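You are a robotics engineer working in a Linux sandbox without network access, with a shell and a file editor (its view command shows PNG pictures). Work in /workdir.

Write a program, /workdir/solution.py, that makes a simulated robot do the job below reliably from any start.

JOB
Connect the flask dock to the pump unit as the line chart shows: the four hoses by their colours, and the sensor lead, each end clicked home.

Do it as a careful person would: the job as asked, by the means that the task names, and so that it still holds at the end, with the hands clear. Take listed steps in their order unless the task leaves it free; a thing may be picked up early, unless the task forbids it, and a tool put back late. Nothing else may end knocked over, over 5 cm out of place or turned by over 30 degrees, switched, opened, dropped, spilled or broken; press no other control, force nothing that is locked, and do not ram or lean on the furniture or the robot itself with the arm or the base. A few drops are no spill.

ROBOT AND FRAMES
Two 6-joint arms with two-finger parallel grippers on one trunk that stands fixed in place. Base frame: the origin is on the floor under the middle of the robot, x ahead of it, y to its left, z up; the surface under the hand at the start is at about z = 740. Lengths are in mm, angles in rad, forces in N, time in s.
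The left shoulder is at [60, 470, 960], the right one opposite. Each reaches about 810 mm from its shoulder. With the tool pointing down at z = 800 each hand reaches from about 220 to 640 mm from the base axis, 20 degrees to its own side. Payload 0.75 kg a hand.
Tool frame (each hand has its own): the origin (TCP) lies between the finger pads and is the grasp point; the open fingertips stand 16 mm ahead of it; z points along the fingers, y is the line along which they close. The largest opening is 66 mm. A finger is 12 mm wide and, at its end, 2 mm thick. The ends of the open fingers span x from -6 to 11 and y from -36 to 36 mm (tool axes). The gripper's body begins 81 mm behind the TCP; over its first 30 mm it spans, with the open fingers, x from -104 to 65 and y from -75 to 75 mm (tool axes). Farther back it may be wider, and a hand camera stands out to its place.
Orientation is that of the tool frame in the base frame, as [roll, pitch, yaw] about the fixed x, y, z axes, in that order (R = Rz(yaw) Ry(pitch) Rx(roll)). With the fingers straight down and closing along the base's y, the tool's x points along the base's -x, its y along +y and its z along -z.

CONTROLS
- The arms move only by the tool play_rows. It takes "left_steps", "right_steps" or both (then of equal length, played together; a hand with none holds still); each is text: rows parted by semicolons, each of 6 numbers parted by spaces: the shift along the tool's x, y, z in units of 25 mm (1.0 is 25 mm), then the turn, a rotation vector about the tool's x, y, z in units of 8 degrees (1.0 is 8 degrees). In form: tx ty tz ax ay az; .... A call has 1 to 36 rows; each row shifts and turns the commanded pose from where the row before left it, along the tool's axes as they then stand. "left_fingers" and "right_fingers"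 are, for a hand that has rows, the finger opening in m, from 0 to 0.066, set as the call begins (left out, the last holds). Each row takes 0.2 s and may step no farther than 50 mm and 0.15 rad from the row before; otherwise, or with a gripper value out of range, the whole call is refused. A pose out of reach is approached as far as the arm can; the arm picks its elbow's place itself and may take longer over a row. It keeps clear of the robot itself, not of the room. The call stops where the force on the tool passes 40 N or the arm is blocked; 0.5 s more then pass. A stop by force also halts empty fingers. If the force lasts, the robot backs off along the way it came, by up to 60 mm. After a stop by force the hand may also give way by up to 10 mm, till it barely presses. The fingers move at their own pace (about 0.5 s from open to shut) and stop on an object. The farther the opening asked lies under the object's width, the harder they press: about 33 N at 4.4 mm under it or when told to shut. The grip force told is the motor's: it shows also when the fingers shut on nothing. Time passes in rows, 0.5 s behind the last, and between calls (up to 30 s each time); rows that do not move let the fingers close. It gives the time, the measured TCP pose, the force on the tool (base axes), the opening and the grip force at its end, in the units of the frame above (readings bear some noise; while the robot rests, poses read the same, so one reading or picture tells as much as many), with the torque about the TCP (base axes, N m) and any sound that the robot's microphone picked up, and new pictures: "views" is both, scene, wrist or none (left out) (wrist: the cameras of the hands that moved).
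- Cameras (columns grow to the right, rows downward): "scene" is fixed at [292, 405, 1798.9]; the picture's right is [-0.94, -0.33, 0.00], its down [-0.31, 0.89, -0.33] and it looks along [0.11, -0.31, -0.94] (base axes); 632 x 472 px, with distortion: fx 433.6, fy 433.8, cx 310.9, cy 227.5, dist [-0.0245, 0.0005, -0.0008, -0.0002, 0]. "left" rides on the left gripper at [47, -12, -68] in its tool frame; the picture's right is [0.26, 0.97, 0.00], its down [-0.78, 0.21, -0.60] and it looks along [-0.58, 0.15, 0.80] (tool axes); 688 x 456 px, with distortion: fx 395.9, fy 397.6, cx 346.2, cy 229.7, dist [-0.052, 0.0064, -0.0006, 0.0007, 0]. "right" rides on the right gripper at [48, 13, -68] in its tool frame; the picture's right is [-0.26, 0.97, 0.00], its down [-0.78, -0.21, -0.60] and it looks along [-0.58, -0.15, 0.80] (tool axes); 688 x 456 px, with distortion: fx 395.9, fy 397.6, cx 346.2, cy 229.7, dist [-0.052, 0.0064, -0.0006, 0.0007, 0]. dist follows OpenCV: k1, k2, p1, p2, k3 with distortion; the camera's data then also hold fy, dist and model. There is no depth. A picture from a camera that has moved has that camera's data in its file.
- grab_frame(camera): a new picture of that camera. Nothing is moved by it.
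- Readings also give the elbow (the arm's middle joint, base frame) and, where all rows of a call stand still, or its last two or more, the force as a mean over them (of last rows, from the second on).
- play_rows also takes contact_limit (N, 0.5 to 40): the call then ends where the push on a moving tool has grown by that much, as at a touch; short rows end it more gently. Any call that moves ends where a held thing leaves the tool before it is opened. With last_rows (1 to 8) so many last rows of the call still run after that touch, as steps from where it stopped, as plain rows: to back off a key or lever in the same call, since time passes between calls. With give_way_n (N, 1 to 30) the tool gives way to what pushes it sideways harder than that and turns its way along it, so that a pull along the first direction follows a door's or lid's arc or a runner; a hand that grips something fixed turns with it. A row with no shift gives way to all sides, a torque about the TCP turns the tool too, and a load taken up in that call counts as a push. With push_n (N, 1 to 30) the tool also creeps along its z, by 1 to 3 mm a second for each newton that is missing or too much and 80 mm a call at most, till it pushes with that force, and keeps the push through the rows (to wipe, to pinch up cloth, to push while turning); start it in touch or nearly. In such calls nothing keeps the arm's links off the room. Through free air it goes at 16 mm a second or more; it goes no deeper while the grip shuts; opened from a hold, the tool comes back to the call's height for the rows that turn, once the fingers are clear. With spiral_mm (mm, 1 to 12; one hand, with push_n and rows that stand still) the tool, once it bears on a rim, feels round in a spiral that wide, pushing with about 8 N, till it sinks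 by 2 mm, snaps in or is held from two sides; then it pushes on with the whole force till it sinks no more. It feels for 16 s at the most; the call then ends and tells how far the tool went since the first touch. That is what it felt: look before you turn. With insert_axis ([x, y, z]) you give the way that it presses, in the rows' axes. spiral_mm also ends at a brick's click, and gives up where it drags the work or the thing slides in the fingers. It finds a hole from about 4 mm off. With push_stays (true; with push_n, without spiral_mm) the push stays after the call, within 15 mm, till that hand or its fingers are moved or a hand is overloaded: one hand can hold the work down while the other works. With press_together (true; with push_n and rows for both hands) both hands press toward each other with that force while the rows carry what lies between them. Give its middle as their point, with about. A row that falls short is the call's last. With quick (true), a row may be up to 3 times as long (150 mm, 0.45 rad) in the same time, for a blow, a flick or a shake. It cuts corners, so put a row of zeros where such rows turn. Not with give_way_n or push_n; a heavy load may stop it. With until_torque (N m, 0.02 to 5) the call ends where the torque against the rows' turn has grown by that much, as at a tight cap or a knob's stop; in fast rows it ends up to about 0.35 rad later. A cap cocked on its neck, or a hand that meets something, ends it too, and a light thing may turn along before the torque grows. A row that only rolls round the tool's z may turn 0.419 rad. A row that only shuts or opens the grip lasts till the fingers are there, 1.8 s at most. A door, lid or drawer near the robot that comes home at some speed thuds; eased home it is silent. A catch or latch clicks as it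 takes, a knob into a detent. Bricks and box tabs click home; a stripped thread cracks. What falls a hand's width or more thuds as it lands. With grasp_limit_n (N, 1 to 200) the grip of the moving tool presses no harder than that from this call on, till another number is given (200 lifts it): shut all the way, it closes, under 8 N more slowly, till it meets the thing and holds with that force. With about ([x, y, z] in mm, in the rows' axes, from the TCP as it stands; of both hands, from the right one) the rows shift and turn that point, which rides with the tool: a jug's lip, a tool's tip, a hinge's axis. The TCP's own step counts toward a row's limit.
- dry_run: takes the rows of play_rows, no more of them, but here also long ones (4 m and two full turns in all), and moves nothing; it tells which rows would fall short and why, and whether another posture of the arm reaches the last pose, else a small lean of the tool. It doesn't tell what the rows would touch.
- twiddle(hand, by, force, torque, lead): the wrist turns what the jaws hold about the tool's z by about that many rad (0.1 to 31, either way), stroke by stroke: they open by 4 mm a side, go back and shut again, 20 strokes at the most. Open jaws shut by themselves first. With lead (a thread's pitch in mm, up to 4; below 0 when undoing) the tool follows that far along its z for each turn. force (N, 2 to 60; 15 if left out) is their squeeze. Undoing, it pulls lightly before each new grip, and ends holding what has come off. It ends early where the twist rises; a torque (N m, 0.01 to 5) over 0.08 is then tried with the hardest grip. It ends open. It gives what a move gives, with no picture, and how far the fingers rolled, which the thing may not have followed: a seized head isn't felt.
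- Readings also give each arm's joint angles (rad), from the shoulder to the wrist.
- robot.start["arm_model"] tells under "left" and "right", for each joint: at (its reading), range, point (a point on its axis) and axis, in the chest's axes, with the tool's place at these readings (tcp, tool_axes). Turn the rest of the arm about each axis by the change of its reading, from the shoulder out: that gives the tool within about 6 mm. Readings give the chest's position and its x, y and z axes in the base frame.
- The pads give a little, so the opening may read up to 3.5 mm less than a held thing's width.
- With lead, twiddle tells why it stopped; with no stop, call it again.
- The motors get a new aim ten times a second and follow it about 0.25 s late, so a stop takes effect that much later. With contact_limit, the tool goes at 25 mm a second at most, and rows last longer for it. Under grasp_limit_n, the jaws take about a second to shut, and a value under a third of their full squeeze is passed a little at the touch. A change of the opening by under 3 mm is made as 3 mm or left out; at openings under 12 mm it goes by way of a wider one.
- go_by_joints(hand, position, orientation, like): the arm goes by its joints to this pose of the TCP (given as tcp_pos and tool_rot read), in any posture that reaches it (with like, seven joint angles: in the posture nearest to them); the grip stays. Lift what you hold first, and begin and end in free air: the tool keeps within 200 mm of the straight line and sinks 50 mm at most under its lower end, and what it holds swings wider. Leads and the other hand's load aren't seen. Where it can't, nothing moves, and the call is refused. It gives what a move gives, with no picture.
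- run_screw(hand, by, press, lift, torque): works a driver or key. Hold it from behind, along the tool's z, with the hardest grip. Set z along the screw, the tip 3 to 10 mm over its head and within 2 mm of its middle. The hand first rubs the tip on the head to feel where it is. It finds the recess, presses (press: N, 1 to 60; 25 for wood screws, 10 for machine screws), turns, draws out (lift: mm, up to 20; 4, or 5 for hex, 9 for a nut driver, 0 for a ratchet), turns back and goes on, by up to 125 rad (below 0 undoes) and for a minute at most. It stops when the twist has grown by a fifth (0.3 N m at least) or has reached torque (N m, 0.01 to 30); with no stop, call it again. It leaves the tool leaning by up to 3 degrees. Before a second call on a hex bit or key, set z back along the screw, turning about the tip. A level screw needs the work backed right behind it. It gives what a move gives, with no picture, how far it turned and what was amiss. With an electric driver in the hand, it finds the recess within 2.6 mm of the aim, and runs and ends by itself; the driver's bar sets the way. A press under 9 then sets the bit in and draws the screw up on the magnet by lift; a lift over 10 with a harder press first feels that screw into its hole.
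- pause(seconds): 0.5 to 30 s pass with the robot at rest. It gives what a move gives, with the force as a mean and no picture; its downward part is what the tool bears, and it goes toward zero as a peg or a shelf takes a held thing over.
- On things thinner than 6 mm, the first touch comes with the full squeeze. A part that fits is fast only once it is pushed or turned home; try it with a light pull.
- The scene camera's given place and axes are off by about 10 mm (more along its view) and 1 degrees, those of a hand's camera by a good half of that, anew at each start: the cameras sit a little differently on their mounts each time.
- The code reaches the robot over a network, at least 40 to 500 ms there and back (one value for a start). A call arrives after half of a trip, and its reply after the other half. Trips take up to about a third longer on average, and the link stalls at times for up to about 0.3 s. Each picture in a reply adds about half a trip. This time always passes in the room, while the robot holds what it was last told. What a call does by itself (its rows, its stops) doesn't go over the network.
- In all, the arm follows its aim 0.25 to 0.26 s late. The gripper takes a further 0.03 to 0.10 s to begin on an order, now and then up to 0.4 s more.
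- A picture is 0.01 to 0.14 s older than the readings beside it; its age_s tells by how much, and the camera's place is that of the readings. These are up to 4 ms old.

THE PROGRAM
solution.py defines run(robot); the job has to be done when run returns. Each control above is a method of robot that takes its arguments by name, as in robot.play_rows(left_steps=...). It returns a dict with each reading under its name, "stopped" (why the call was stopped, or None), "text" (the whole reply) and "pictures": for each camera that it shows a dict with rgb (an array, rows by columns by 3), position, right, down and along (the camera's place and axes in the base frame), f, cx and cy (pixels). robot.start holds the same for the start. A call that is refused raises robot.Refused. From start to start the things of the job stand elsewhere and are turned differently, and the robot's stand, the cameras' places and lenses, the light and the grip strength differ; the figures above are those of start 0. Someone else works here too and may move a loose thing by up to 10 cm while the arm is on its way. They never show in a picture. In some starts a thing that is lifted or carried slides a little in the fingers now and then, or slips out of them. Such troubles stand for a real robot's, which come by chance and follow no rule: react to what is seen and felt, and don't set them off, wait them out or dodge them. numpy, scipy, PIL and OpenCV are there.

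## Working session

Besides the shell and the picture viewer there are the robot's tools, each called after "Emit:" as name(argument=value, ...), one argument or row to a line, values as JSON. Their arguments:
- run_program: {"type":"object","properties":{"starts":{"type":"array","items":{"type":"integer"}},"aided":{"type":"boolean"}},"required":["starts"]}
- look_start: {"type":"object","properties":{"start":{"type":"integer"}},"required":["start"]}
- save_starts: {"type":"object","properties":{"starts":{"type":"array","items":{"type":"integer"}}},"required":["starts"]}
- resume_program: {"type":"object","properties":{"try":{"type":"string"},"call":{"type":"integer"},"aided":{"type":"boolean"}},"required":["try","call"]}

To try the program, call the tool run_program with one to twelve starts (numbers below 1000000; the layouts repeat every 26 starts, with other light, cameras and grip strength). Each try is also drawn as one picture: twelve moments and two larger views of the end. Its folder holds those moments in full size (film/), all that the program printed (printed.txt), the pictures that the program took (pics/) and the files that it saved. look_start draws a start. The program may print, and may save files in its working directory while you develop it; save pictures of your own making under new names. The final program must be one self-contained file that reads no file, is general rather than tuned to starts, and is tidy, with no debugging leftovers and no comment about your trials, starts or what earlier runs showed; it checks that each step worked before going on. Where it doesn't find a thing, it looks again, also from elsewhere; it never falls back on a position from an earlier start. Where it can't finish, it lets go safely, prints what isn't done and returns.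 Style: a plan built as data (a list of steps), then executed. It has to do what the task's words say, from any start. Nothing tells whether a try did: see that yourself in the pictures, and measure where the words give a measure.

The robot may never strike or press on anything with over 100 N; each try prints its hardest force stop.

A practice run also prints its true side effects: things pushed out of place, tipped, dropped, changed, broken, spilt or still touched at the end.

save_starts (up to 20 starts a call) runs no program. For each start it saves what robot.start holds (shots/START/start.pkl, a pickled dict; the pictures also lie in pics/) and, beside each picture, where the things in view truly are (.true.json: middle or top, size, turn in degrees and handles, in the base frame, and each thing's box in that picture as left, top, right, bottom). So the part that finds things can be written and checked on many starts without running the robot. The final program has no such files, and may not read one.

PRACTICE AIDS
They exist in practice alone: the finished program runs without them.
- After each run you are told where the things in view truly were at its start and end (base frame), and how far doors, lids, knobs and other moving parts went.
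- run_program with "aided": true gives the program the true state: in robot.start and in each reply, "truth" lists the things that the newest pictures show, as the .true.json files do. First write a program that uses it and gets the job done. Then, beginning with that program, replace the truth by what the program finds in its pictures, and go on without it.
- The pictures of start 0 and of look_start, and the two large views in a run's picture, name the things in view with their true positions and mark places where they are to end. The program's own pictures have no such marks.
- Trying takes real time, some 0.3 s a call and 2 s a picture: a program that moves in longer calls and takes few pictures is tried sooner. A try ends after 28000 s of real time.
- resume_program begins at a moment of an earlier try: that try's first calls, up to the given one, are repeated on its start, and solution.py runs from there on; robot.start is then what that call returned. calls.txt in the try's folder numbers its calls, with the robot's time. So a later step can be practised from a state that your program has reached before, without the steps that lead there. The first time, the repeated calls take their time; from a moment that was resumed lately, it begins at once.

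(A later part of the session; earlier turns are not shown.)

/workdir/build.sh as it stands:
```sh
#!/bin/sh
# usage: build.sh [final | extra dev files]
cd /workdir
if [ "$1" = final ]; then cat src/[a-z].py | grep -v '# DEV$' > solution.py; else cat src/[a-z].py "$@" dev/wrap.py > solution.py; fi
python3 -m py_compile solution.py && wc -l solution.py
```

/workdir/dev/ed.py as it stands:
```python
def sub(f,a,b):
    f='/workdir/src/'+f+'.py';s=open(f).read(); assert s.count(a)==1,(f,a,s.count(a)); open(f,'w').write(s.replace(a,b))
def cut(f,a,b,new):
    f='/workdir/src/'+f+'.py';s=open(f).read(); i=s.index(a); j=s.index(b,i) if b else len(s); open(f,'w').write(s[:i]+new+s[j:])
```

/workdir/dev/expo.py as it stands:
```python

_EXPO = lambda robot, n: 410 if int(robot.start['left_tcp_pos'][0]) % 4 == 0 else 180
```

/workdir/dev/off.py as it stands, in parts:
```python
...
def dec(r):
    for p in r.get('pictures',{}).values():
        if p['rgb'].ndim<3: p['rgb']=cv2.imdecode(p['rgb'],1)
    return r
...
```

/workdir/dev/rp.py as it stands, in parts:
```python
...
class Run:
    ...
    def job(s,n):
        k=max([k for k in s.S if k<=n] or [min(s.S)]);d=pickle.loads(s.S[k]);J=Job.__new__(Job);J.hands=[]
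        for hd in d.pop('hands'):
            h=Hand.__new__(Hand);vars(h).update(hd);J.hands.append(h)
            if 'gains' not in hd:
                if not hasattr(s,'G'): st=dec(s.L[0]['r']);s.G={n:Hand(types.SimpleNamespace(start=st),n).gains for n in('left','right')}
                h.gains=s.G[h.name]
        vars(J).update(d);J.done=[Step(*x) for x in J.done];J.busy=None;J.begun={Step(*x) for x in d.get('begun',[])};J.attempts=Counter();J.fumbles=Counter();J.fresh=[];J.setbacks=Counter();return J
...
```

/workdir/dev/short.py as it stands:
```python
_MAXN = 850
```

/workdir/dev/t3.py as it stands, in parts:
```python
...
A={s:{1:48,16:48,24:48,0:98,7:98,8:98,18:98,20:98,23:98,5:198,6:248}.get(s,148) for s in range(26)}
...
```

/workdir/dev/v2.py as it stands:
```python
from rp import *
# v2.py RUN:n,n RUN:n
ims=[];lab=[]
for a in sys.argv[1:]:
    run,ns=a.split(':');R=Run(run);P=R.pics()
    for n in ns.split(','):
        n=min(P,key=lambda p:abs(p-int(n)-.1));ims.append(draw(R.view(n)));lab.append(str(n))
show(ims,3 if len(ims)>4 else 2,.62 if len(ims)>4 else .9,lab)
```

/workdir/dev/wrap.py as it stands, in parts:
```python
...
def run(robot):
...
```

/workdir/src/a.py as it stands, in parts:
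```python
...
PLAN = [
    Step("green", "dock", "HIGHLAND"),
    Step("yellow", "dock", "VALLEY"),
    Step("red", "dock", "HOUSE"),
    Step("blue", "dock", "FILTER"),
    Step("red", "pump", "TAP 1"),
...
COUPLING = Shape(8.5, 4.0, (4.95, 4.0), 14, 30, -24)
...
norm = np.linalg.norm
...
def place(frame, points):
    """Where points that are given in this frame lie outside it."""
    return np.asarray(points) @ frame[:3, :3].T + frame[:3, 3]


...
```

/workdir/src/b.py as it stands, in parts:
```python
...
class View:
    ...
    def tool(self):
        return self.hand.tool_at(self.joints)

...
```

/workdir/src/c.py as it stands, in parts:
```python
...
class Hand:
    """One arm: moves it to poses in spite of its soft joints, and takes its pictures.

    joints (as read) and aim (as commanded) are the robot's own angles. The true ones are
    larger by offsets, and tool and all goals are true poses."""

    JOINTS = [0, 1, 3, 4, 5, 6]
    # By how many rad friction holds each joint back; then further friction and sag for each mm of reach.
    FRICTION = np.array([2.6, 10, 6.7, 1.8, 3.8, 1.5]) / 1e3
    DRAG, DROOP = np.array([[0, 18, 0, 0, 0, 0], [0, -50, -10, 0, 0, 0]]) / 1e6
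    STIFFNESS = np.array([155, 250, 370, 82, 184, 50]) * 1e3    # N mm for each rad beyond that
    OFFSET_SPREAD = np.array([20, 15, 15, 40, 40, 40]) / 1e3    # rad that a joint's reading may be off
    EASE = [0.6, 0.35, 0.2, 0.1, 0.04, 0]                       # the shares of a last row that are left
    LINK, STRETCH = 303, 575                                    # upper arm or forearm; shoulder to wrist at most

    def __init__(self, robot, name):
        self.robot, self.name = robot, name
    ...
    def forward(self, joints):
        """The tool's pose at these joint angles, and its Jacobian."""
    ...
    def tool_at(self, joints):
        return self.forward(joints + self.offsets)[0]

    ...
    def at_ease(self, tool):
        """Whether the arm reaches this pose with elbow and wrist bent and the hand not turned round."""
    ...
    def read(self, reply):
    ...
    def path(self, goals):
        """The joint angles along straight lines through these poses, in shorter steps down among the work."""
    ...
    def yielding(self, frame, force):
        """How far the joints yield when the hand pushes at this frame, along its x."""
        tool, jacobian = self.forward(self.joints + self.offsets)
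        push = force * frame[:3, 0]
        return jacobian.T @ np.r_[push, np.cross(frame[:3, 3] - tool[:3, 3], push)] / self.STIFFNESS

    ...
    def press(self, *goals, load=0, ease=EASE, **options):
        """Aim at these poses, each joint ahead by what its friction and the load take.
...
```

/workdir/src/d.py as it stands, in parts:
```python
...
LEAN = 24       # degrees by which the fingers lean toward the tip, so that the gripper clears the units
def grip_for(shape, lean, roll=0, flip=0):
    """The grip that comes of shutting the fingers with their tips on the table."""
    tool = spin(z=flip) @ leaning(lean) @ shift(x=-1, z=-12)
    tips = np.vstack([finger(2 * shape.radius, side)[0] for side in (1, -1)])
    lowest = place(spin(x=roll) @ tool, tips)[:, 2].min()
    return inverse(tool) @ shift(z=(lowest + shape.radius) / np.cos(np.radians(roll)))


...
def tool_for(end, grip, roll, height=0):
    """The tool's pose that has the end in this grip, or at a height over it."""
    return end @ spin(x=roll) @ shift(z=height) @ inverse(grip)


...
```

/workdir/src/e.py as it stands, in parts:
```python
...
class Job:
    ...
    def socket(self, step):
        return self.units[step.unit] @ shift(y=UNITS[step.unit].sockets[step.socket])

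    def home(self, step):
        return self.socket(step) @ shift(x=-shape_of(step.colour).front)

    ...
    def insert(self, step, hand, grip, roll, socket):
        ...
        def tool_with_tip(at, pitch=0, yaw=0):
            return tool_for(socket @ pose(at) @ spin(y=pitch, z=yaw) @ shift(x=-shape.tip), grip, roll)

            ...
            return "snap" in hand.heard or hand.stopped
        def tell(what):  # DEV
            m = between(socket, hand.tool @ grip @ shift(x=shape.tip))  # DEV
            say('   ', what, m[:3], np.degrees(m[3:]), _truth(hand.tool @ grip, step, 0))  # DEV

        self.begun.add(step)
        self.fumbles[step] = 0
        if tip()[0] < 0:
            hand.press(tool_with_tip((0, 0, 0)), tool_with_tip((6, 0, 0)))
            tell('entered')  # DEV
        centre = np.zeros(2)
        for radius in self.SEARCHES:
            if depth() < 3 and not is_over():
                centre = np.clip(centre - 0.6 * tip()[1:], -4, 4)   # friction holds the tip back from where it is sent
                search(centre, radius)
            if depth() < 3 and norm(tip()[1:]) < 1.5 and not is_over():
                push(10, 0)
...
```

Emit:
run_program(
  starts=[161,162,163,164,165,166,167,168],
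  aided=true,
)

```text
start 161: the program ran to its end; ended at 1044 s after 463 calls; force stops 1, the hardest at 40 N; side effects: none; picture: runs/041_start161/film.png
truly, at the start (base frame, mm): red hose middle [446.0, 258.0, 747.0]; hose coupling middle [438.0, 551.0, 748.0], turned 3.0 degrees; hose coupling middle [372.0, -17.0, 749.0], turned -164.0 degrees; green hose middle [242.0, 200.0, 743.0]; hose coupling middle [225.0, 497.0, 748.0], turned -174.0 degrees; hose coupling middle [259.0, -96.0, 748.0], turned -9.0 degrees; blue hose middle [406.0, 235.0, 745.0]; hose coupling middle [369.0, 528.0, 748.0], turned 178.0 degrees; hose coupling middle [483.0, -50.0, 748.0], turned 12.0 degrees; yellow hose middle [417.0, 40.0, 744.0]; hose coupling middle [463.0, 328.0, 749.0], turned 173.0 degrees; hose coupling middle [415.0, -256.0, 748.0], turned -2.0 degrees; sensor lead middle [450.0, 18.0, 745.0]; sensor plug middle [469.0, -215.0, 747.0], turned -176.0 degrees
truly, at the end (base frame, mm): red hose middle [359.0, 246.0, 759.0]; hose coupling middle [499.0, 355.0, 785.0], turned 90.0 degrees; hose coupling middle [499.0, 95.0, 785.0], turned 92.0 degrees; green hose middle [350.0, 135.0, 762.0]; hose coupling middle [499.0, 245.0, 785.0], turned -90.0 degrees; hose coupling middle [499.0, 40.0, 785.0], turned -92.0 degrees; blue hose middle [387.0, 197.0, 764.0]; hose coupling middle [498.0, 409.0, 785.0], turned 88.0 degrees; hose coupling middle [499.0, -15.0, 785.0], turned -95.0 degrees; yellow hose middle [372.0, 116.0, 761.0]; hose coupling middle [499.0, 300.0, 785.0], turned -87.0 degrees; sensor lead middle [422.0, 37.0, 763.0]; hot tag middle [490.0, -650.0, 765.0], turned -96.0 degrees
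exposure {'left': 1.3188828312524792, 'right': 1.3654709372931133}
yellow to VALLEY: the end is not to be made out in the fingers

start 162: the program ran to its end; ended at 964 s after 435 calls; force stops 0; side effects: none; picture: runs/041_start162/film.png
truly, at the start (base frame, mm): red hose middle [372.0, 128.0, 743.0]; hose coupling middle [391.0, -168.0, 748.0], turned 1.0 degrees; green hose middle [247.0, 191.0, 743.0]; hose coupling middle [265.0, -106.0, 748.0], turned -9.0 degrees; blue hose middle [455.0, 222.0, 743.0]; hose coupling middle [421.0, 518.0, 748.0], turned -172.0 degrees; hose coupling middle [489.0, -73.0, 748.0], turned -161.0 degrees; yellow hose middle [338.0, 282.0, 743.0]; hose coupling middle [349.0, 578.0, 748.0], turned -179.0 degrees; hose coupling middle [328.0, -15.0, 748.0], turned -4.0 degrees; sensor lead middle [448.0, 78.0, 744.0]; sensor plug middle [487.0, -147.0, 747.0], turned 180.0 degrees
truly, at the end (base frame, mm): red hose middle [354.0, 282.0, 760.0]; hose coupling middle [499.0, 405.0, 785.0], turned -87.0 degrees; hose coupling middle [499.0, 145.0, 785.0], turned -90.0 degrees; green hose middle [351.0, 194.0, 761.0]; hose coupling middle [499.0, 295.0, 785.0], turned -88.0 degrees; hose coupling middle [499.0, 90.0, 785.0], turned -92.0 degrees; blue hose middle [391.0, 248.0, 758.0]; hose coupling middle [499.0, 460.0, 785.0], turned 89.0 degrees; hose coupling middle [499.0, 35.0, 785.0], turned 92.0 degrees; yellow hose middle [373.0, 166.0, 760.0]; hose coupling middle [499.0, 350.0, 785.0], turned 80.0 degrees; hose coupling middle [499.0, -20.0, 785.0], turned 91.0 degrees; sensor lead middle [423.0, 87.0, 760.0]; hot tag middle [490.0, -600.0, 765.0], turned -96.0 degrees
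exposure {'left': 1.657356930671193, 'right': 1.4921584895071327}
blue to TAP 3: the left hand stopped in row 11 (left hand): the held thing left the tool; the commanded pose is now the measured one
yellow to VALLEY: the left hand stopped in row 6 (left hand): the held thing left the tool; the commanded pose is now the measured one

start 163: the program ran to its end; ended at 1045 s after 496 calls; force stops 0; side effects: none; picture: runs/041_start163/film.png
truly, at the start (base frame, mm): red hose middle [395.0, -46.0, 743.0]; hose coupling middle [420.0, 250.0, 748.0], turned -4.0 degrees; hose coupling middle [342.0, -338.0, 748.0], turned -13.0 degrees; green hose middle [242.0, -15.0, 743.0]; hose coupling middle [223.0, 281.0, 748.0], turned -174.0 degrees; hose coupling middle [261.0, -312.0, 748.0], turned -8.0 degrees; blue hose middle [442.0, 61.0, 743.0]; hose coupling middle [471.0, 357.0, 748.0], turned 176.0 degrees; hose coupling middle [412.0, -234.0, 748.0], turned -171.0 degrees; yellow hose middle [286.0, 77.0, 743.0]; hose coupling middle [302.0, 374.0, 748.0], turned -180.0 degrees; hose coupling middle [272.0, -219.0, 748.0], turned -4.0 degrees; sensor lead middle [449.0, -74.0, 743.0]; sensor plug middle [427.0, -306.0, 747.0], turned -178.0 degrees
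truly, at the end (base frame, mm): red hose middle [370.0, 132.0, 762.0]; hose coupling middle [499.0, 255.0, 785.0], turned 88.0 degrees; hose coupling middle [499.0, -5.0, 785.0], turned -92.0 degrees; green hose middle [351.0, 45.0, 761.0]; hose coupling middle [499.0, 145.0, 785.0], turned -89.0 degrees; hose coupling middle [499.0, -60.0, 785.0], turned -91.0 degrees; blue hose middle [386.0, 101.0, 761.0]; hose coupling middle [499.0, 310.0, 785.0], turned -87.0 degrees; hose coupling middle [499.0, -115.0, 785.0], turned -92.0 degrees; yellow hose middle [372.0, 17.0, 761.0]; hose coupling middle [499.0, 200.0, 785.0], turned -88.0 degrees; hose coupling middle [499.0, -170.0, 785.0], turned -92.0 degrees; sensor lead middle [432.0, -64.0, 752.0]; sensor plug middle [496.0, -228.0, 785.0], turned 91.0 degrees
exposure {'left': 1.3803418803418803, 'right': 1.3189275020940214}
blue to FILTER: the end has slid in the fingers
green to HIGHLAND: the left hand stopped in row 5 (left hand): the held thing left the tool; the commanded pose is now the measured one
green to TAP 2: the end has slid in the fingers

start 164: the program ran to its end; ended at 1198 s after 615 calls; force stops 0; side effects: none; picture: runs/041_start164/film.png
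truly, at the start (base frame, mm): red hose middle [408.0, -78.0, 745.0]; hose coupling middle [472.0, 202.0, 749.0], turned -112.0 degrees; hose coupling middle [418.0, -371.0, 748.0], turned 0.0 degrees; green hose middle [225.0, 9.0, 743.0]; hose coupling middle [218.0, 306.0, 748.0], turned -176.0 degrees; hose coupling middle [231.0, -288.0, 748.0], turned -11.0 degrees; blue hose middle [452.0, -72.0, 743.0]; hose coupling middle [385.0, 218.0, 748.0], turned -165.0 degrees; hose coupling middle [486.0, -365.0, 748.0], turned -4.0 degrees; yellow hose middle [343.0, 21.0, 743.0]; hose coupling middle [285.0, 313.0, 748.0], turned -163.0 degrees; hose coupling middle [400.0, -270.0, 748.0], turned -169.0 degrees; sensor lead middle [477.0, -66.0, 745.0]; sensor plug middle [479.0, -295.0, 747.0], turned -175.0 degrees
truly, at the end (base frame, mm): red hose middle [354.0, 130.0, 759.0]; hose coupling middle [499.0, 255.0, 785.0], turned -86.0 degrees; hose coupling middle [499.0, -5.0, 785.0], turned -91.0 degrees; green hose middle [351.0, 44.0, 761.0]; hose coupling middle [499.0, 145.0, 785.0], turned -58.0 degrees; hose coupling middle [499.0, -60.0, 785.0], turned -91.0 degrees; blue hose middle [391.0, 93.0, 761.0]; hose coupling middle [499.0, 310.0, 785.0], turned -83.0 degrees; yellow hose middle [388.0, 32.0, 761.0]; hose coupling middle [499.0, 200.0, 785.0], turned -88.0 degrees; hose coupling middle [499.0, -170.0, 785.0], turned -95.0 degrees; sensor lead middle [429.0, -53.0, 762.0]; sensor plug middle [496.0, -228.0, 785.0], turned 89.0 degrees
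exposure {'left': 1.6038175232794585, 'right': 1.6780952123649626}
blue to TAP 3: the fingers shut to 8.4 mm, which is not the sleeve

start 165: the program ran to its end; ended at 1037 s after 530 calls; force stops 0; side effects: none; picture: runs/041_start165/film.png
truly, at the start (base frame, mm): red hose middle [471.0, 36.0, 743.0]; hose coupling middle [443.0, 331.0, 748.0], turned 4.0 degrees; hose coupling middle [492.0, -260.0, 748.0], turned 0.0 degrees; green hose middle [302.0, 247.0, 743.0]; hose coupling middle [281.0, 544.0, 748.0], turned -174.0 degrees; hose coupling middle [324.0, -49.0, 748.0], turned -8.0 degrees; blue hose middle [422.0, 166.0, 743.0]; hose coupling middle [384.0, 460.0, 748.0], turned -170.0 degrees; hose coupling middle [407.0, -128.0, 751.0], turned 8.0 degrees; yellow hose middle [332.0, 93.0, 743.0]; hose coupling middle [328.0, 390.0, 748.0], turned -176.0 degrees; hose coupling middle [336.0, -204.0, 748.0], turned -1.0 degrees; sensor lead middle [412.0, -4.0, 744.0]; sensor plug middle [414.0, -232.0, 747.0], turned -174.0 degrees; line chart middle [757.0, 105.0, 918.0], turned -90.0 degrees
truly, at the end (base frame, mm): red hose middle [355.0, 182.0, 759.0]; hose coupling middle [499.0, 305.0, 785.0], turned -87.0 degrees; hose coupling middle [499.0, 45.0, 785.0], turned -91.0 degrees; green hose middle [351.0, 86.0, 762.0]; hose coupling middle [499.0, 195.0, 785.0], turned -89.0 degrees; hose coupling middle [499.0, -10.0, 785.0], turned -90.0 degrees; blue hose middle [389.0, 148.0, 760.0]; hose coupling middle [499.0, 360.0, 785.0], turned -87.0 degrees; hose coupling middle [499.0, -65.0, 785.0], turned -94.0 degrees; yellow hose middle [372.0, 68.0, 763.0]; hose coupling middle [499.0, 250.0, 785.0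], turned -87.0 degrees; hose coupling middle [499.0, -120.0, 785.0], turned -118.0 degrees; sensor lead middle [423.0, -7.0, 765.0]; sensor plug middle [496.0, -178.0, 785.0], turned 94.0 degrees
exposure {'left': 1.5525014410863736, 'right': 1.3595118446881687}
red to HOUSE: the left hand stopped in row 4 (left hand): the held thing left the tool; the commanded pose is now the measured one

start 166: the program ran to its end; ended at 1215 s after 518 calls; force stops 0; side effects: none; picture: runs/041_start166/film.png
truly, at the start (base frame, mm): red hose middle [431.0, 51.0, 743.0]; hose coupling middle [469.0, 346.0, 748.0], turned -8.0 degrees; hose coupling middle [392.0, -243.0, 748.0], turned -10.0 degrees; green hose middle [233.0, 161.0, 743.0]; hose coupling middle [225.0, 458.0, 748.0], turned -176.0 degrees; hose coupling middle [240.0, -136.0, 748.0], turned -11.0 degrees; blue hose middle [487.0, 119.0, 743.0]; hose coupling middle [482.0, 416.0, 748.0], turned -178.0 degrees; hose coupling middle [492.0, -178.0, 748.0], turned -161.0 degrees; yellow hose middle [317.0, 97.0, 743.0]; hose coupling middle [286.0, 393.0, 748.0], turned -171.0 degrees; hose coupling middle [348.0, -198.0, 748.0], turned 5.0 degrees; sensor lead middle [483.0, -59.0, 746.0]; sensor plug middle [467.0, -297.0, 747.0], turned 174.0 degrees
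truly, at the end (base frame, mm): red hose middle [370.0, 181.0, 760.0]; hose coupling middle [499.0, 305.0, 785.0], turned -84.0 degrees; hose coupling middle [499.0, 45.0, 785.0], turned -90.0 degrees; green hose middle [351.0, 87.0, 761.0]; hose coupling middle [499.0, 195.0, 785.0], turned -91.0 degrees; hose coupling middle [499.0, -10.0, 785.0], turned -90.0 degrees; blue hose middle [387.0, 150.0, 760.0]; hose coupling middle [499.0, 360.0, 785.0], turned 83.0 degrees; hose coupling middle [499.0, -65.0, 785.0], turned 91.0 degrees; yellow hose middle [373.0, 67.0, 761.0]; hose coupling middle [499.0, 250.0, 785.0], turned -83.0 degrees; hose coupling middle [499.0, -120.0, 785.0], turned 105.0 degrees; sensor lead middle [431.0, -32.0, 764.0]; sensor plug middle [496.0, -178.0, 785.0], turned -81.0 degrees
exposure {'left': 1.352149561145548, 'right': 1.5463921562508198}
green to HIGHLAND: the left hand stopped in row 13 (left hand): the held thing left the tool; the commanded pose is now the measured one
green to HIGHLAND: the left hand stopped in row 6 (left hand): the held thing left the tool; the commanded pose is now the measured one

start 167: the program ran to its end; ended at 912 s after 471 calls; force stops 0; side effects: none; picture: runs/041_start167/film.png
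truly, at the start (base frame, mm): red hose middle [349.0, 177.0, 743.0]; hose coupling middle [348.0, 474.0, 748.0], turned -1.0 degrees; hose coupling middle [347.0, -120.0, 748.0], turned -3.0 degrees; green hose middle [330.0, 168.0, 745.0]; hose coupling middle [264.0, 452.0, 748.0], turned -176.0 degrees; hose coupling middle [483.0, -77.0, 749.0], turned 9.0 degrees; blue hose middle [381.0, 32.0, 743.0]; hose coupling middle [427.0, 326.0, 748.0], turned 172.0 degrees; hose coupling middle [334.0, -261.0, 748.0], turned -140.0 degrees; yellow hose middle [268.0, 53.0, 745.0]; hose coupling middle [279.0, 349.0, 749.0], turned -74.0 degrees; hose coupling middle [269.0, -244.0, 748.0], turned -5.0 degrees; sensor lead middle [458.0, -47.0, 743.0]; sensor plug middle [436.0, -282.0, 747.0], turned -177.0 degrees
truly, at the end (base frame, mm): red hose middle [356.0, 167.0, 760.0]; hose coupling middle [499.0, 305.0, 785.0], turned -92.0 degrees; hose coupling middle [499.0, 45.0, 785.0], turned 97.0 degrees; green hose middle [357.0, 130.0, 763.0]; hose coupling middle [499.0, 195.0, 785.0], turned -89.0 degrees; hose coupling middle [499.0, -10.0, 785.0], turned 111.0 degrees; blue hose middle [388.0, 143.0, 765.0]; hose coupling middle [499.0, 360.0, 785.0], turned 89.0 degrees; hose coupling middle [499.0, -64.0, 785.0], turned -92.0 degrees; yellow hose middle [371.0, 69.0, 769.0]; hose coupling middle [499.0, 250.0, 785.0], turned 87.0 degrees; hose coupling middle [499.0, -119.0, 785.0], turned -89.0 degrees; sensor lead middle [428.0, -26.0, 752.0]; sensor plug middle [496.0, -178.0, 785.0], turned -31.0 degrees
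exposure {'left': 1.2555103808633665, 'right': 1.6198938908575236}
red to TAP 1: the left hand stopped in row 4 (left hand): the held thing left the tool; the commanded pose is now the measured one

start 168: the program ran to its end; ended at 786 s after 383 calls; force stops 0; side effects: none; picture: runs/041_start168/film.png
truly, at the start (base frame, mm): red hose middle [415.0, -11.0, 745.0]; hose coupling middle [404.0, 286.0, 748.0], turned 5.0 degrees; hose coupling middle [391.0, -306.0, 748.0], turned 176.0 degrees; green hose middle [305.0, 169.0, 743.0]; hose coupling middle [342.0, 464.0, 748.0], turned 175.0 degrees; hose coupling middle [267.0, -126.0, 748.0], turned -19.0 degrees; blue hose middle [416.0, 79.0, 743.0]; hose coupling middle [460.0, 371.0, 748.0], turned 177.0 degrees; hose coupling middle [370.0, -214.0, 748.0], turned -13.0 degrees; yellow hose middle [383.0, 163.0, 743.0]; hose coupling middle [397.0, 460.0, 748.0], turned 180.0 degrees; hose coupling middle [352.0, -131.0, 748.0], turned -13.0 degrees; sensor lead middle [478.0, -57.0, 744.0]; sensor plug middle [466.0, -294.0, 747.0], turned 4.0 degrees
truly, at the end (base frame, mm): red hose middle [376.0, 154.0, 765.0]; hose coupling middle [499.0, 305.0, 785.0], turned 89.0 degrees; hose coupling middle [499.0, 45.0, 785.0], turned -95.0 degrees; green hose middle [351.0, 85.0, 763.0]; hose coupling middle [499.0, 195.0, 785.0], turned -82.0 degrees; hose coupling middle [499.0, -10.0, 785.0], turned 94.0 degrees; blue hose middle [412.0, 154.0, 766.0]; hose coupling middle [499.0, 360.0, 785.0], turned -88.0 degrees; hose coupling middle [499.0, -64.0, 785.0], turned -92.0 degrees; yellow hose middle [379.0, 83.0, 762.0]; hose coupling middle [499.0, 250.0, 785.0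], turned -88.0 degrees; hose coupling middle [499.0, -120.0, 785.0], turned 96.0 degrees; sensor lead middle [431.0, -31.0, 752.0]; sensor plug middle [496.0, -178.0, 785.0], turned 92.0 degrees
exposure {'left': 1.5261998801600032, 'right': 1.5858074566900684}
```

```bash
cd /workdir; ./sv 041; python3 dev/t3.py 041 | cut -c1-200 | grep -v 'e(2\.'; ./st 041_start164; ./st 041_start165; cat > dev/t8.py <<'E'
from rp import *
np.set_printoptions(precision=1)
for p in sorted(glob.glob('runs/04[01]_*')):
    R=Run(os.path.basename(p));J=R.job(1000)
    for h in J.hands:
        X=[]
        for l in R.L.values():
            a=l.get('arm')
            if a and a['name']==h.name and l['who'][0] in('sight','plug_in','settle') and not l['r']['stopped']:
                reach=norm((h.forward(a['after'])[0][:3,3]-h.pivots[1])[:2])
                d=np.diff(a['aims'],axis=0);s=np.zeros(6)
                for j in range(6):
                    tot=a['after'][j]-a['before'][j];last=[x for x in d[:,j] if abs(x)>1e-5]
                    if last and abs(tot)>.004 and np.sign(last[-1])==np.sign(tot): s[j]=np.sign(tot)
                X.append(np.r_[reach,s,(a['aims'][-1]-a['after'])*1e3])
        X=np.array(X);out=[];sd=[]
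        for j in range(6):
            m=X[:,1+j]!=0;A=np.c_[X[m,1+j],np.ones(m.sum()),X[m,0]-450];c=np.linalg.lstsq(A,X[m,7+j],rcond=None)[0];out.append(c[0]);sd.append((A@c-X[m,7+j]).std())
        print(R.run[9:],h.name,np.array(out),np.array(sd))
E
python3 dev/t8.py
```

```text
041_start161 -1.6:496 -1.9:499 -2.2:499 -2.:499 -2.1:499 -1.7:499 -2.1:499 -1.9:499 -3.3:498  att 13 high 0 snaps 9
267 push/press r t608 [497.8 -13.5 793.5] F [1 2 5] op 15.6 stopped in row 4 (right hand): the force on the tool passed its limit at 40 N (the reading
041_start162 -1.5:496 -2.2:499 -2.5:499 -2.2:499 -2.:499 -2.2:499 -2.3:499 -2.3:499 -2.2:499  att 12 high 0 snaps 9
041_start163 -1.4:496 -2.:499 -2.2:499 -2.1:499 -2.2:499 -2.:499 -2.1:499 -2.:499 -2.2:499  att 14 high 0 snaps 9
041_start164 -1.3:496 -2.7:499 -2.2:499 -2.:499 -2.3:499 -2.2:499 -2.4:499 -2.6:499 -2.1:499  att 17 high 0 snaps 9
041_start165 -1.4:496 -2.1:499 -1.9:499 -1.9:499 -2.1:499 -2.:499 -2.1:499 -2.:499 -2.2:499  att 14 high 0 snaps 9
041_start166 -1.2:496 -2.2:499 -2.1:499 -2.:499 -2.1:499 -1.9:499 -2.3:499 -2.2:499 -2.3:499  att 16 high 1 snaps 9
041_start167 -1.1:496 -1.6:499 -2.:499 -2.6:499 -2.1:499 -2.5:499 -2.5:499 -2.:499 -2.3:499  att 11 high 0 snaps 9
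041_start168 -1.5:496 -1.9:499 -1.8:499 -2.1:499 -1.9:499 -2.2:499 -2.2:499 -2.5:499 -2.3:499  att 10 high 0 snaps 9
l -150 -30 1 direct 1 miss [-4.7 -0.9  0.6] entered(missed) 0.0
l -30 100 7 direct 5 miss [-3.6 -0.  -0.5] entered(missed) [ 2.8 -0.7 -1. ]
l 100 260 16 direct 13 miss [-3.8  0.2 -0. ] entered(missed) [ 2.4 -0.3 -1.2]
l 260 600 17 direct 16 miss [-3.9  0.4  0.2] entered(missed) [ 2.5 -0.3 -1.9]
r -400 -150 8 direct 4 miss [-3.7 -0.  -0.1] entered(missed) [ 2.2  1.2 -0.9]
r -150 -30 14 direct 8 miss [-3.6  0.1  0.1] entered(missed) [ 1.6  1.8 -0.4]
r -30 100 9 direct 2 miss [-3.8 -0.  -0.1] entered(missed) [ 1.4  1.3 -0.9]
041 161 427 r -127.5 [-3.9  0.5 -0.2] | e(1.9 0.9 -1.0) s(4.1 -0.8 -1.3) p12(8.9 -0.5 -1.5) p16(10.5 -0.6 -2.0) r(10.3 -0.6 -1.7)
041 162 398 r -77.5 [-3.3 -0.1  0.2] | e(1.9 1.2 -1.0) s(3.2 -1.0 -1.4) p12(6.3 -0.4 -1.7) p18(10.7 -0.7 -1.7) p16(11.0 -0.6 -1.9)
041 163 178 r -115 [-2.9 -0.4 -0. ] | e(1.3 2.1 -0.3) s(4.4 -1.3 -1.0) p12(9.5 -0.9 -1.2) p18(13.4 -1.2 -1.4) p23(18.2 -1.4 -2.1)
041 163 245 r -5 [-3.5 -0.8 -0.1] | e(1.9 0.5 -1.5) s(5.5 -0.8 -0.6) p12(10.5 -0.8 -1.1) p18(14.6 -1.1 -1.6) p23(18.3 -1.4 -2.4)
041 163 278 r -170 [-4.9 -0.3 -0.4] | e(1.4 2.2 -0.4) s(4.9 -0.8 -0.7) p12(10.0 -1.0 -0.5) p18(14.0 -0.9 -0.9) p23(19.0 -1.2 -1.9)
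041 164 420 r -5 [-3.6  0.3  0.5] | e(0.6 1.1 -3.9) s(2.8 -0.5 -0.1) p10(6.3 -0.8 -0.5) p12(10.5 -0.9 -0.7) p18(15.0 -1.2 -0.1)
041 164 527 r -60 [-3.5  0.1 -0.4] | e(0.6 2.7 -0.2) s(2.0 -0.6 -0.2) p10(6.3 -0.5 0.9) p12(10.0 -0.5 0.7) p18(13.2 -0.8 0.1)
041 165 214 r 45 [-3.   0.9 -0.7] | e(0.4 4.1 0.5) s(0.1 0.6 1.5) s(1.6 -0.8 -0.5) p10(7.6 -0.9 0.1) p12(10.0 -0.7 -0.7)
041 166 348 r -10 [-3.5 -0.7  0.8] | e(1.6 0.3 -0.9) s(4.9 -0.7 -0.6) p12(10.2 -0.9 -0.8) p18(16.1 -0.9 -0.2) p16(16.8 -0.6 -0.9)
041 167 73 r -10 [-3.3 -0.5 -0.9] | e(0.9 2.3 2.2) s(3.3 -0.2 -0.3) p12(6.0 0.1 0.1) p18(7.4 0.2 0.2) p23(12.6 0.3 -0.3)
041 167 372 r -120 [-3.6  0.3 -0.8] | e(1.8 3.6 1.1) s(4.7 -0.6 -0.3) p12(8.0 -0.4 1.0) p18(11.7 -0.3 -0.4) p23(19.0 -0.2 -1.5)
red HOUSE @55 l roll -21 lean 24 [470 192 748] 62 lay at [405 249 748] 60 roll 0
yellow TAP4 @77 r roll 0 lean 24 [ 390 -277 748] -81 p12 p18 ! p23 p16
blue FILTER @169
red HOUSE @203 l roll 0 lean 24 [373 260 748] 87 p12 p18 ! p23 p16
blue FILTER @235 r roll 0 lean 24 [341 64 752] 114 NOROLL lay at [370 99 748] 60 roll 0
blue FILTER @261 l roll 0 lean 24 [363 107 749] 83 p12 p18 ! p23 p16
yellow VALLEY @291 l roll 7 lean 24 [284 310 747] 90 p12 p18 ! p23 p16
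blue TAP3 @327 r roll 14 lean 24 [ 437 -193 749] -70 TROUBLE the fingers shut to 8.4 mm, which is not the sleeve
blue TAP3 @349 r roll 21 lean 12 [ 446 -204 749] -75 NOROLL lay at [ 386 -170 748] -75 roll 0
blue TAP3 @367 r roll 0 lean 24 [ 383 -176 750] -75 p12 p18 ! p23 p16
red TAP1 @400 r roll 0 lean 24 [ 379 -222 749] -73 S p10 p12 p18 ! p23 p16
green HIGHLAND @432 l roll 21 lean 24 [216 304 747] 89 NOROLL lay at [295 294 748] 60 roll 0
green HIGHLAND @452 l roll 0 lean 24 [295 296 746] 63 p12 p18 ! p23 p16
green TAP2 @482 r roll -28 lean 24 [ 214 -297 751] -88 NOROLL lay at [ 292 -275 748] -60 roll 0
green TAP2 @503 r roll 0 lean 24 [ 287 -277 749] -66 S p10 p12 p18 ! p23 p16
black SENSOR @538 r roll 0 lean -156 [ 411 -253 758] -104 NOROLL lay at [ 372 -275 747 ] -75 roll 0
black SENSOR @558 r roll 0 lean 24 [ 365 -280 747] -87 p12 ! p18 p16 I0.96 I0.98 I0.97 I0.93 I1.00 I0.98 I1.00 I0.94 I0.95
red HOUSE @68 l roll -14 lean 12 [443 331 748] 95 TROUBLE the left hand stopped in row 4 (left hand): the held thing left the
red HOUSE @86 l roll -7 lean -156 [438 329 748] 97 NOROLL lay at [382 311 748] 75 roll 0
red TAP1 @135 r roll 0 lean -156 [ 498 -246 747] -88 NOROLL lay at [ 408 -288 748] -75 roll 0
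red HOUSE @160 l roll 0 lean 24 [388 298 748] 95 p12 p18 ! p23 p16
red TAP1 @194 r roll 0 lean 24 [ 391 -196 747] -77 S S p10 p12 p18 ! p23 p16
black SENSOR @226 r roll 0 lean 24 [ 372 -117 746] -54 lay at [ 397 -198 747 ] -60 roll 0
green TAP2 @245 r roll 0 lean 24 [304 -39 747] -72 S p12 p18 ! p23 p16
green HIGHLAND @279 l roll 0 lean 24 [268 464 746] 89 p12 p18 ! p23 p16
blue TAP3 @309 r roll 0 lean 12 [ 413 -126 747 ] -100 NOROLL lay at [385 -78 748] -60 roll 0
blue TAP3 @327 r roll 0 lean 24 [382 -87 746] -79 p12 p18 ! p23 p16
blue FILTER @363 l roll 0 lean 24 [396 435 747 ] 77 p12 p18 ! p23 p16
yellow TAP4 @394 r roll 0 lean 24 [ 376 -178 747] -60 p12 p18 ! p23 p16
yellow VALLEY @441 l roll 0 lean 24 [282 357 747] 81 S p12 p18 ! p23 p16
black SENSOR @473 r roll 0 lean 24 [ 396 -202 746 ] -73 S ! p12 p16 I1.00 I0.98 I0.97 I0.97 I0.97 I0.94 I0.92 I0.91 I0.99
173 left [ 2.4 17.1  5.   3.3  5.6  3.1] [1.9 3.1 4.2 5.  3.9 6.4]
173 right [ 2.4 19.6  5.5  1.8  2.1  0.1] [1.8 3.  4.7 3.5 4.5 3.9]
31337 left [ 2.4 19.3  5.1  2.8  4.4  2.8] [3.  7.5 3.9 7.4 5.5 5.3]
31337 right [ 3.6 17.7  7.6  5.5  4.8  4. ] [ 2.  12.4  8.4 10.6  4.4  6.9]
377783 left [ 2.3 17.1  8.1  2.   4.7  3.3] [1.8 4.3 4.5 9.2 3.8 7.1]
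377783 right [ 2.  21.5  7.   2.5  1.2  3.3] [2.  3.6 5.6 3.9 4.5 4.8]
161 left [ 3.4 20.5  7.9  1.   4.4  0.3] [ 3.9 11.2  5.9  9.4  6.   8.5]
161 right [ 3.1 22.3 12.3  2.1  3.5  3.5] [2.6 3.8 5.7 3.4 5.1 6.8]
162 left [ 2.8 17.7  8.   3.3  4.2  4.4] [3.5 3.7 5.2 6.6 4.6 8.5]
162 right [ 5.3 21.2  5.2  2.9  5.2  2.3] [1.  3.8 7.  3.6 6.1 4.7]
163 left [ 2.6 17.1  6.1  1.5  2.6  2.8] [1.8 2.8 3.8 6.2 3.4 5.6]
163 right [ 2.9 19.3  7.2  3.7  3.6  1. ] [2.6 7.5 4.3 6.6 5.2 6.8]
164 left [ 3.9 18.5  5.1  2.1  4.5  2.8] [1.5 2.  2.4 5.7 3.6 6.3]
164 right [ 3.6 19.3  6.1  2.4  2.6  1.4] [4.  3.6 4.  5.2 3.6 5.4]
165 left [ 3.  17.   5.4  4.6  4.3  4.8] [3.  2.5 3.4 8.  4.  8.3]
165 right [ 3.7 19.1  5.8  3.9  4.1  4.7] [1.9 3.  5.  4.6 4.8 4.1]
166 left [ 2.3 15.4  7.   3.1  3.5  3.5] [2.6 5.2 5.5 7.  4.1 7.7]
166 right [ 2.6 21.7  7.4 -1.6  2.8  1.1] [ 2.6  7.5  4.8 11.6  4.2  7.9]
167 left [ 1.5 16.9  5.6  4.6  3.1  2.1] [2.5 3.4 4.9 5.8 3.8 7.9]
167 right [ 3.7 22.   7.6  1.7  1.8  1.5] [2.9 7.6 8.8 5.9 5.4 5.1]
168 left [ 3.7 16.8  7.5  3.2  3.1  3.9] [1.9 3.2 3.6 7.9 4.  7.8]
168 right [ 2.5 19.   7.9  2.   3.7  4. ] [1.3 3.3 6.2 4.5 5.  5.4]
```

```bash
cd /workdir && grep -nE '^(1[0-6][0-9]) |ends blue|tug' runs/041_start164/out.txt | awk -F: '$1>150 && $1<420' | grep -E 'travel/press l|ends blue|tug' | cut -c1-90 | head -24; python3 dev/v2.py 041_start164:112,114,128 041_start165:105,107,119
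```

```text
181:110 travel/press l t204 [ 302.6  239.9 1041.8] F [-4  3 -2] op 65.8  
186:112 travel/press l t206 [ 304.2  238.4 1042.1] F [-5  4 -2] op 65.8  
191:114 travel/press l t210 [ 298.9  396.4 1042.4] F [ 5 -2  1] op 65.8  
195:116 travel/press l t214 [ 309.6   82.  1041.1] F [-6  7 -4] op 65.8  
199:118 travel/press l t220 [ 294.7  552.3 1041.8] F [-4 -2  0] op 65.8  
202:120 travel/press l t223 [ 300.   406.7 1053.6] F [-4  2 -3] op 65.8  
210:   ends blue ([471, -369, 746], -92)
215:   ends blue ([472, -366, 747], -92)
218:128 travel/press l t239 [280.4 307.4 982.4] F [0 0 2] op 65.8  
223:130 travel/press l t243 [290.2  41.7 980.5] F [-4  8 -1] op 65.8  
227:132 travel/press l t250 [274.  622.8 979.7] F [-3 -2  0] op 65.8  
230:134 travel/press l t254 [ 299.9  407.  1052.2] F [-5  1 -2] op 65.8  
238:   ends blue ([473, -369, 745], -94)
243:   ends blue ([477, -365, 747], -94)
248:   ends blue ([472, -366, 747], -93)
253:   ends blue ([471, -370, 747], -92)
259:148 travel/press l t288 [ 310.    82.4 1039.7] F [-5  7 -4] op 65.8  
263:150 travel/press l t292 [ 304.4  238.6 1041. ] F [ 5 -4  1] op 65.8  
268:152 travel/press l t296 [ 299.   395.6 1042. ] F [ 5 -2  1] op 65.8  
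272:154 travel/press l t299 [ 294.5  553.9 1041.4] F [-4 -1 -2] op 65.8  
275:156 travel/press l t301 [ 297.6  406.5 1052.5] F [-3  1 -3] op 65.8  
280:   ends blue ([473, -369, 745], -94)
285:   ends blue ([476, -366, 748], -93)
291:164 travel/press l t323 [290.1  40.8 981.2] F [-5  8 -3] op 65.8  
```

View /workdir/view/m.png

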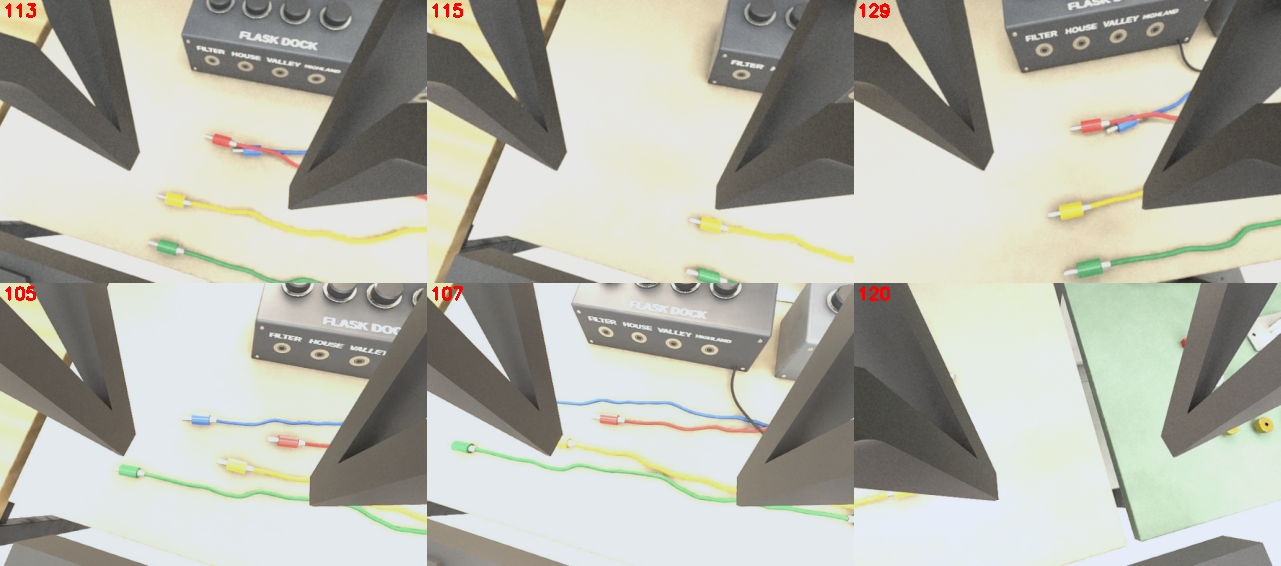

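```bash
cd /workdir && cat > dev/t9.py <<'E'
from rp import *
R=Run('041_start166');J=R.job(1000);g=grip_for(COUPLING,LEAN)
for h in J.hands:
    h.read(dec(R.L[0]['r']))
    for st in PLAN:
        t=tool_for(J.home(st),g,0)
        if h.at_ease(t):
            h.joints=h.path([t])[-1];l=h.yielding(J.socket(st),.6)
            print(h.name,st.socket,place(h.tool_at(h.joints+l)@g,[30,0,0])-place(h.tool@g,[30,0,0]))
E
python3 dev/t9.py; cat > dev/t5.py <<'E'
from ed import *
sub('e','hand.press(tool_with_tip((0, 0, 0)), tool_with_tip((6, 0, 0)))','hand.press(tool_with_tip((0, 0, 0)), tool_with_tip((6, 0, 0)), load=hand.yielding(socket, 0.6))')
sub('c','np.array([2.6, 10, 6.7, 1.8, 3.8, 1.5])','np.array([2.9, 10, 6.7, 2.2, 3.8, 2])')
E
python3 dev/t5.py; echo "
_EXPO = lambda robot, n: 430" > dev/expo.py; ./build.sh dev/short.py dev/expo.py
```

```text
left HIGHLAND [0.6 0.3 0.4]
left VALLEY [0.5 0.2 0.4]
left HOUSE [0.5 0.1 0.4]
left FILTER [0.5 0.  0.4]
left TAP 1 [1.  0.7 0.4]
right TAP 3 [ 0.9 -0.6  0.4]
right TAP 4 [ 0.7 -0.5  0.4]
right SENSOR [ 0.6 -0.3  0.4]
1509 solution.py
```

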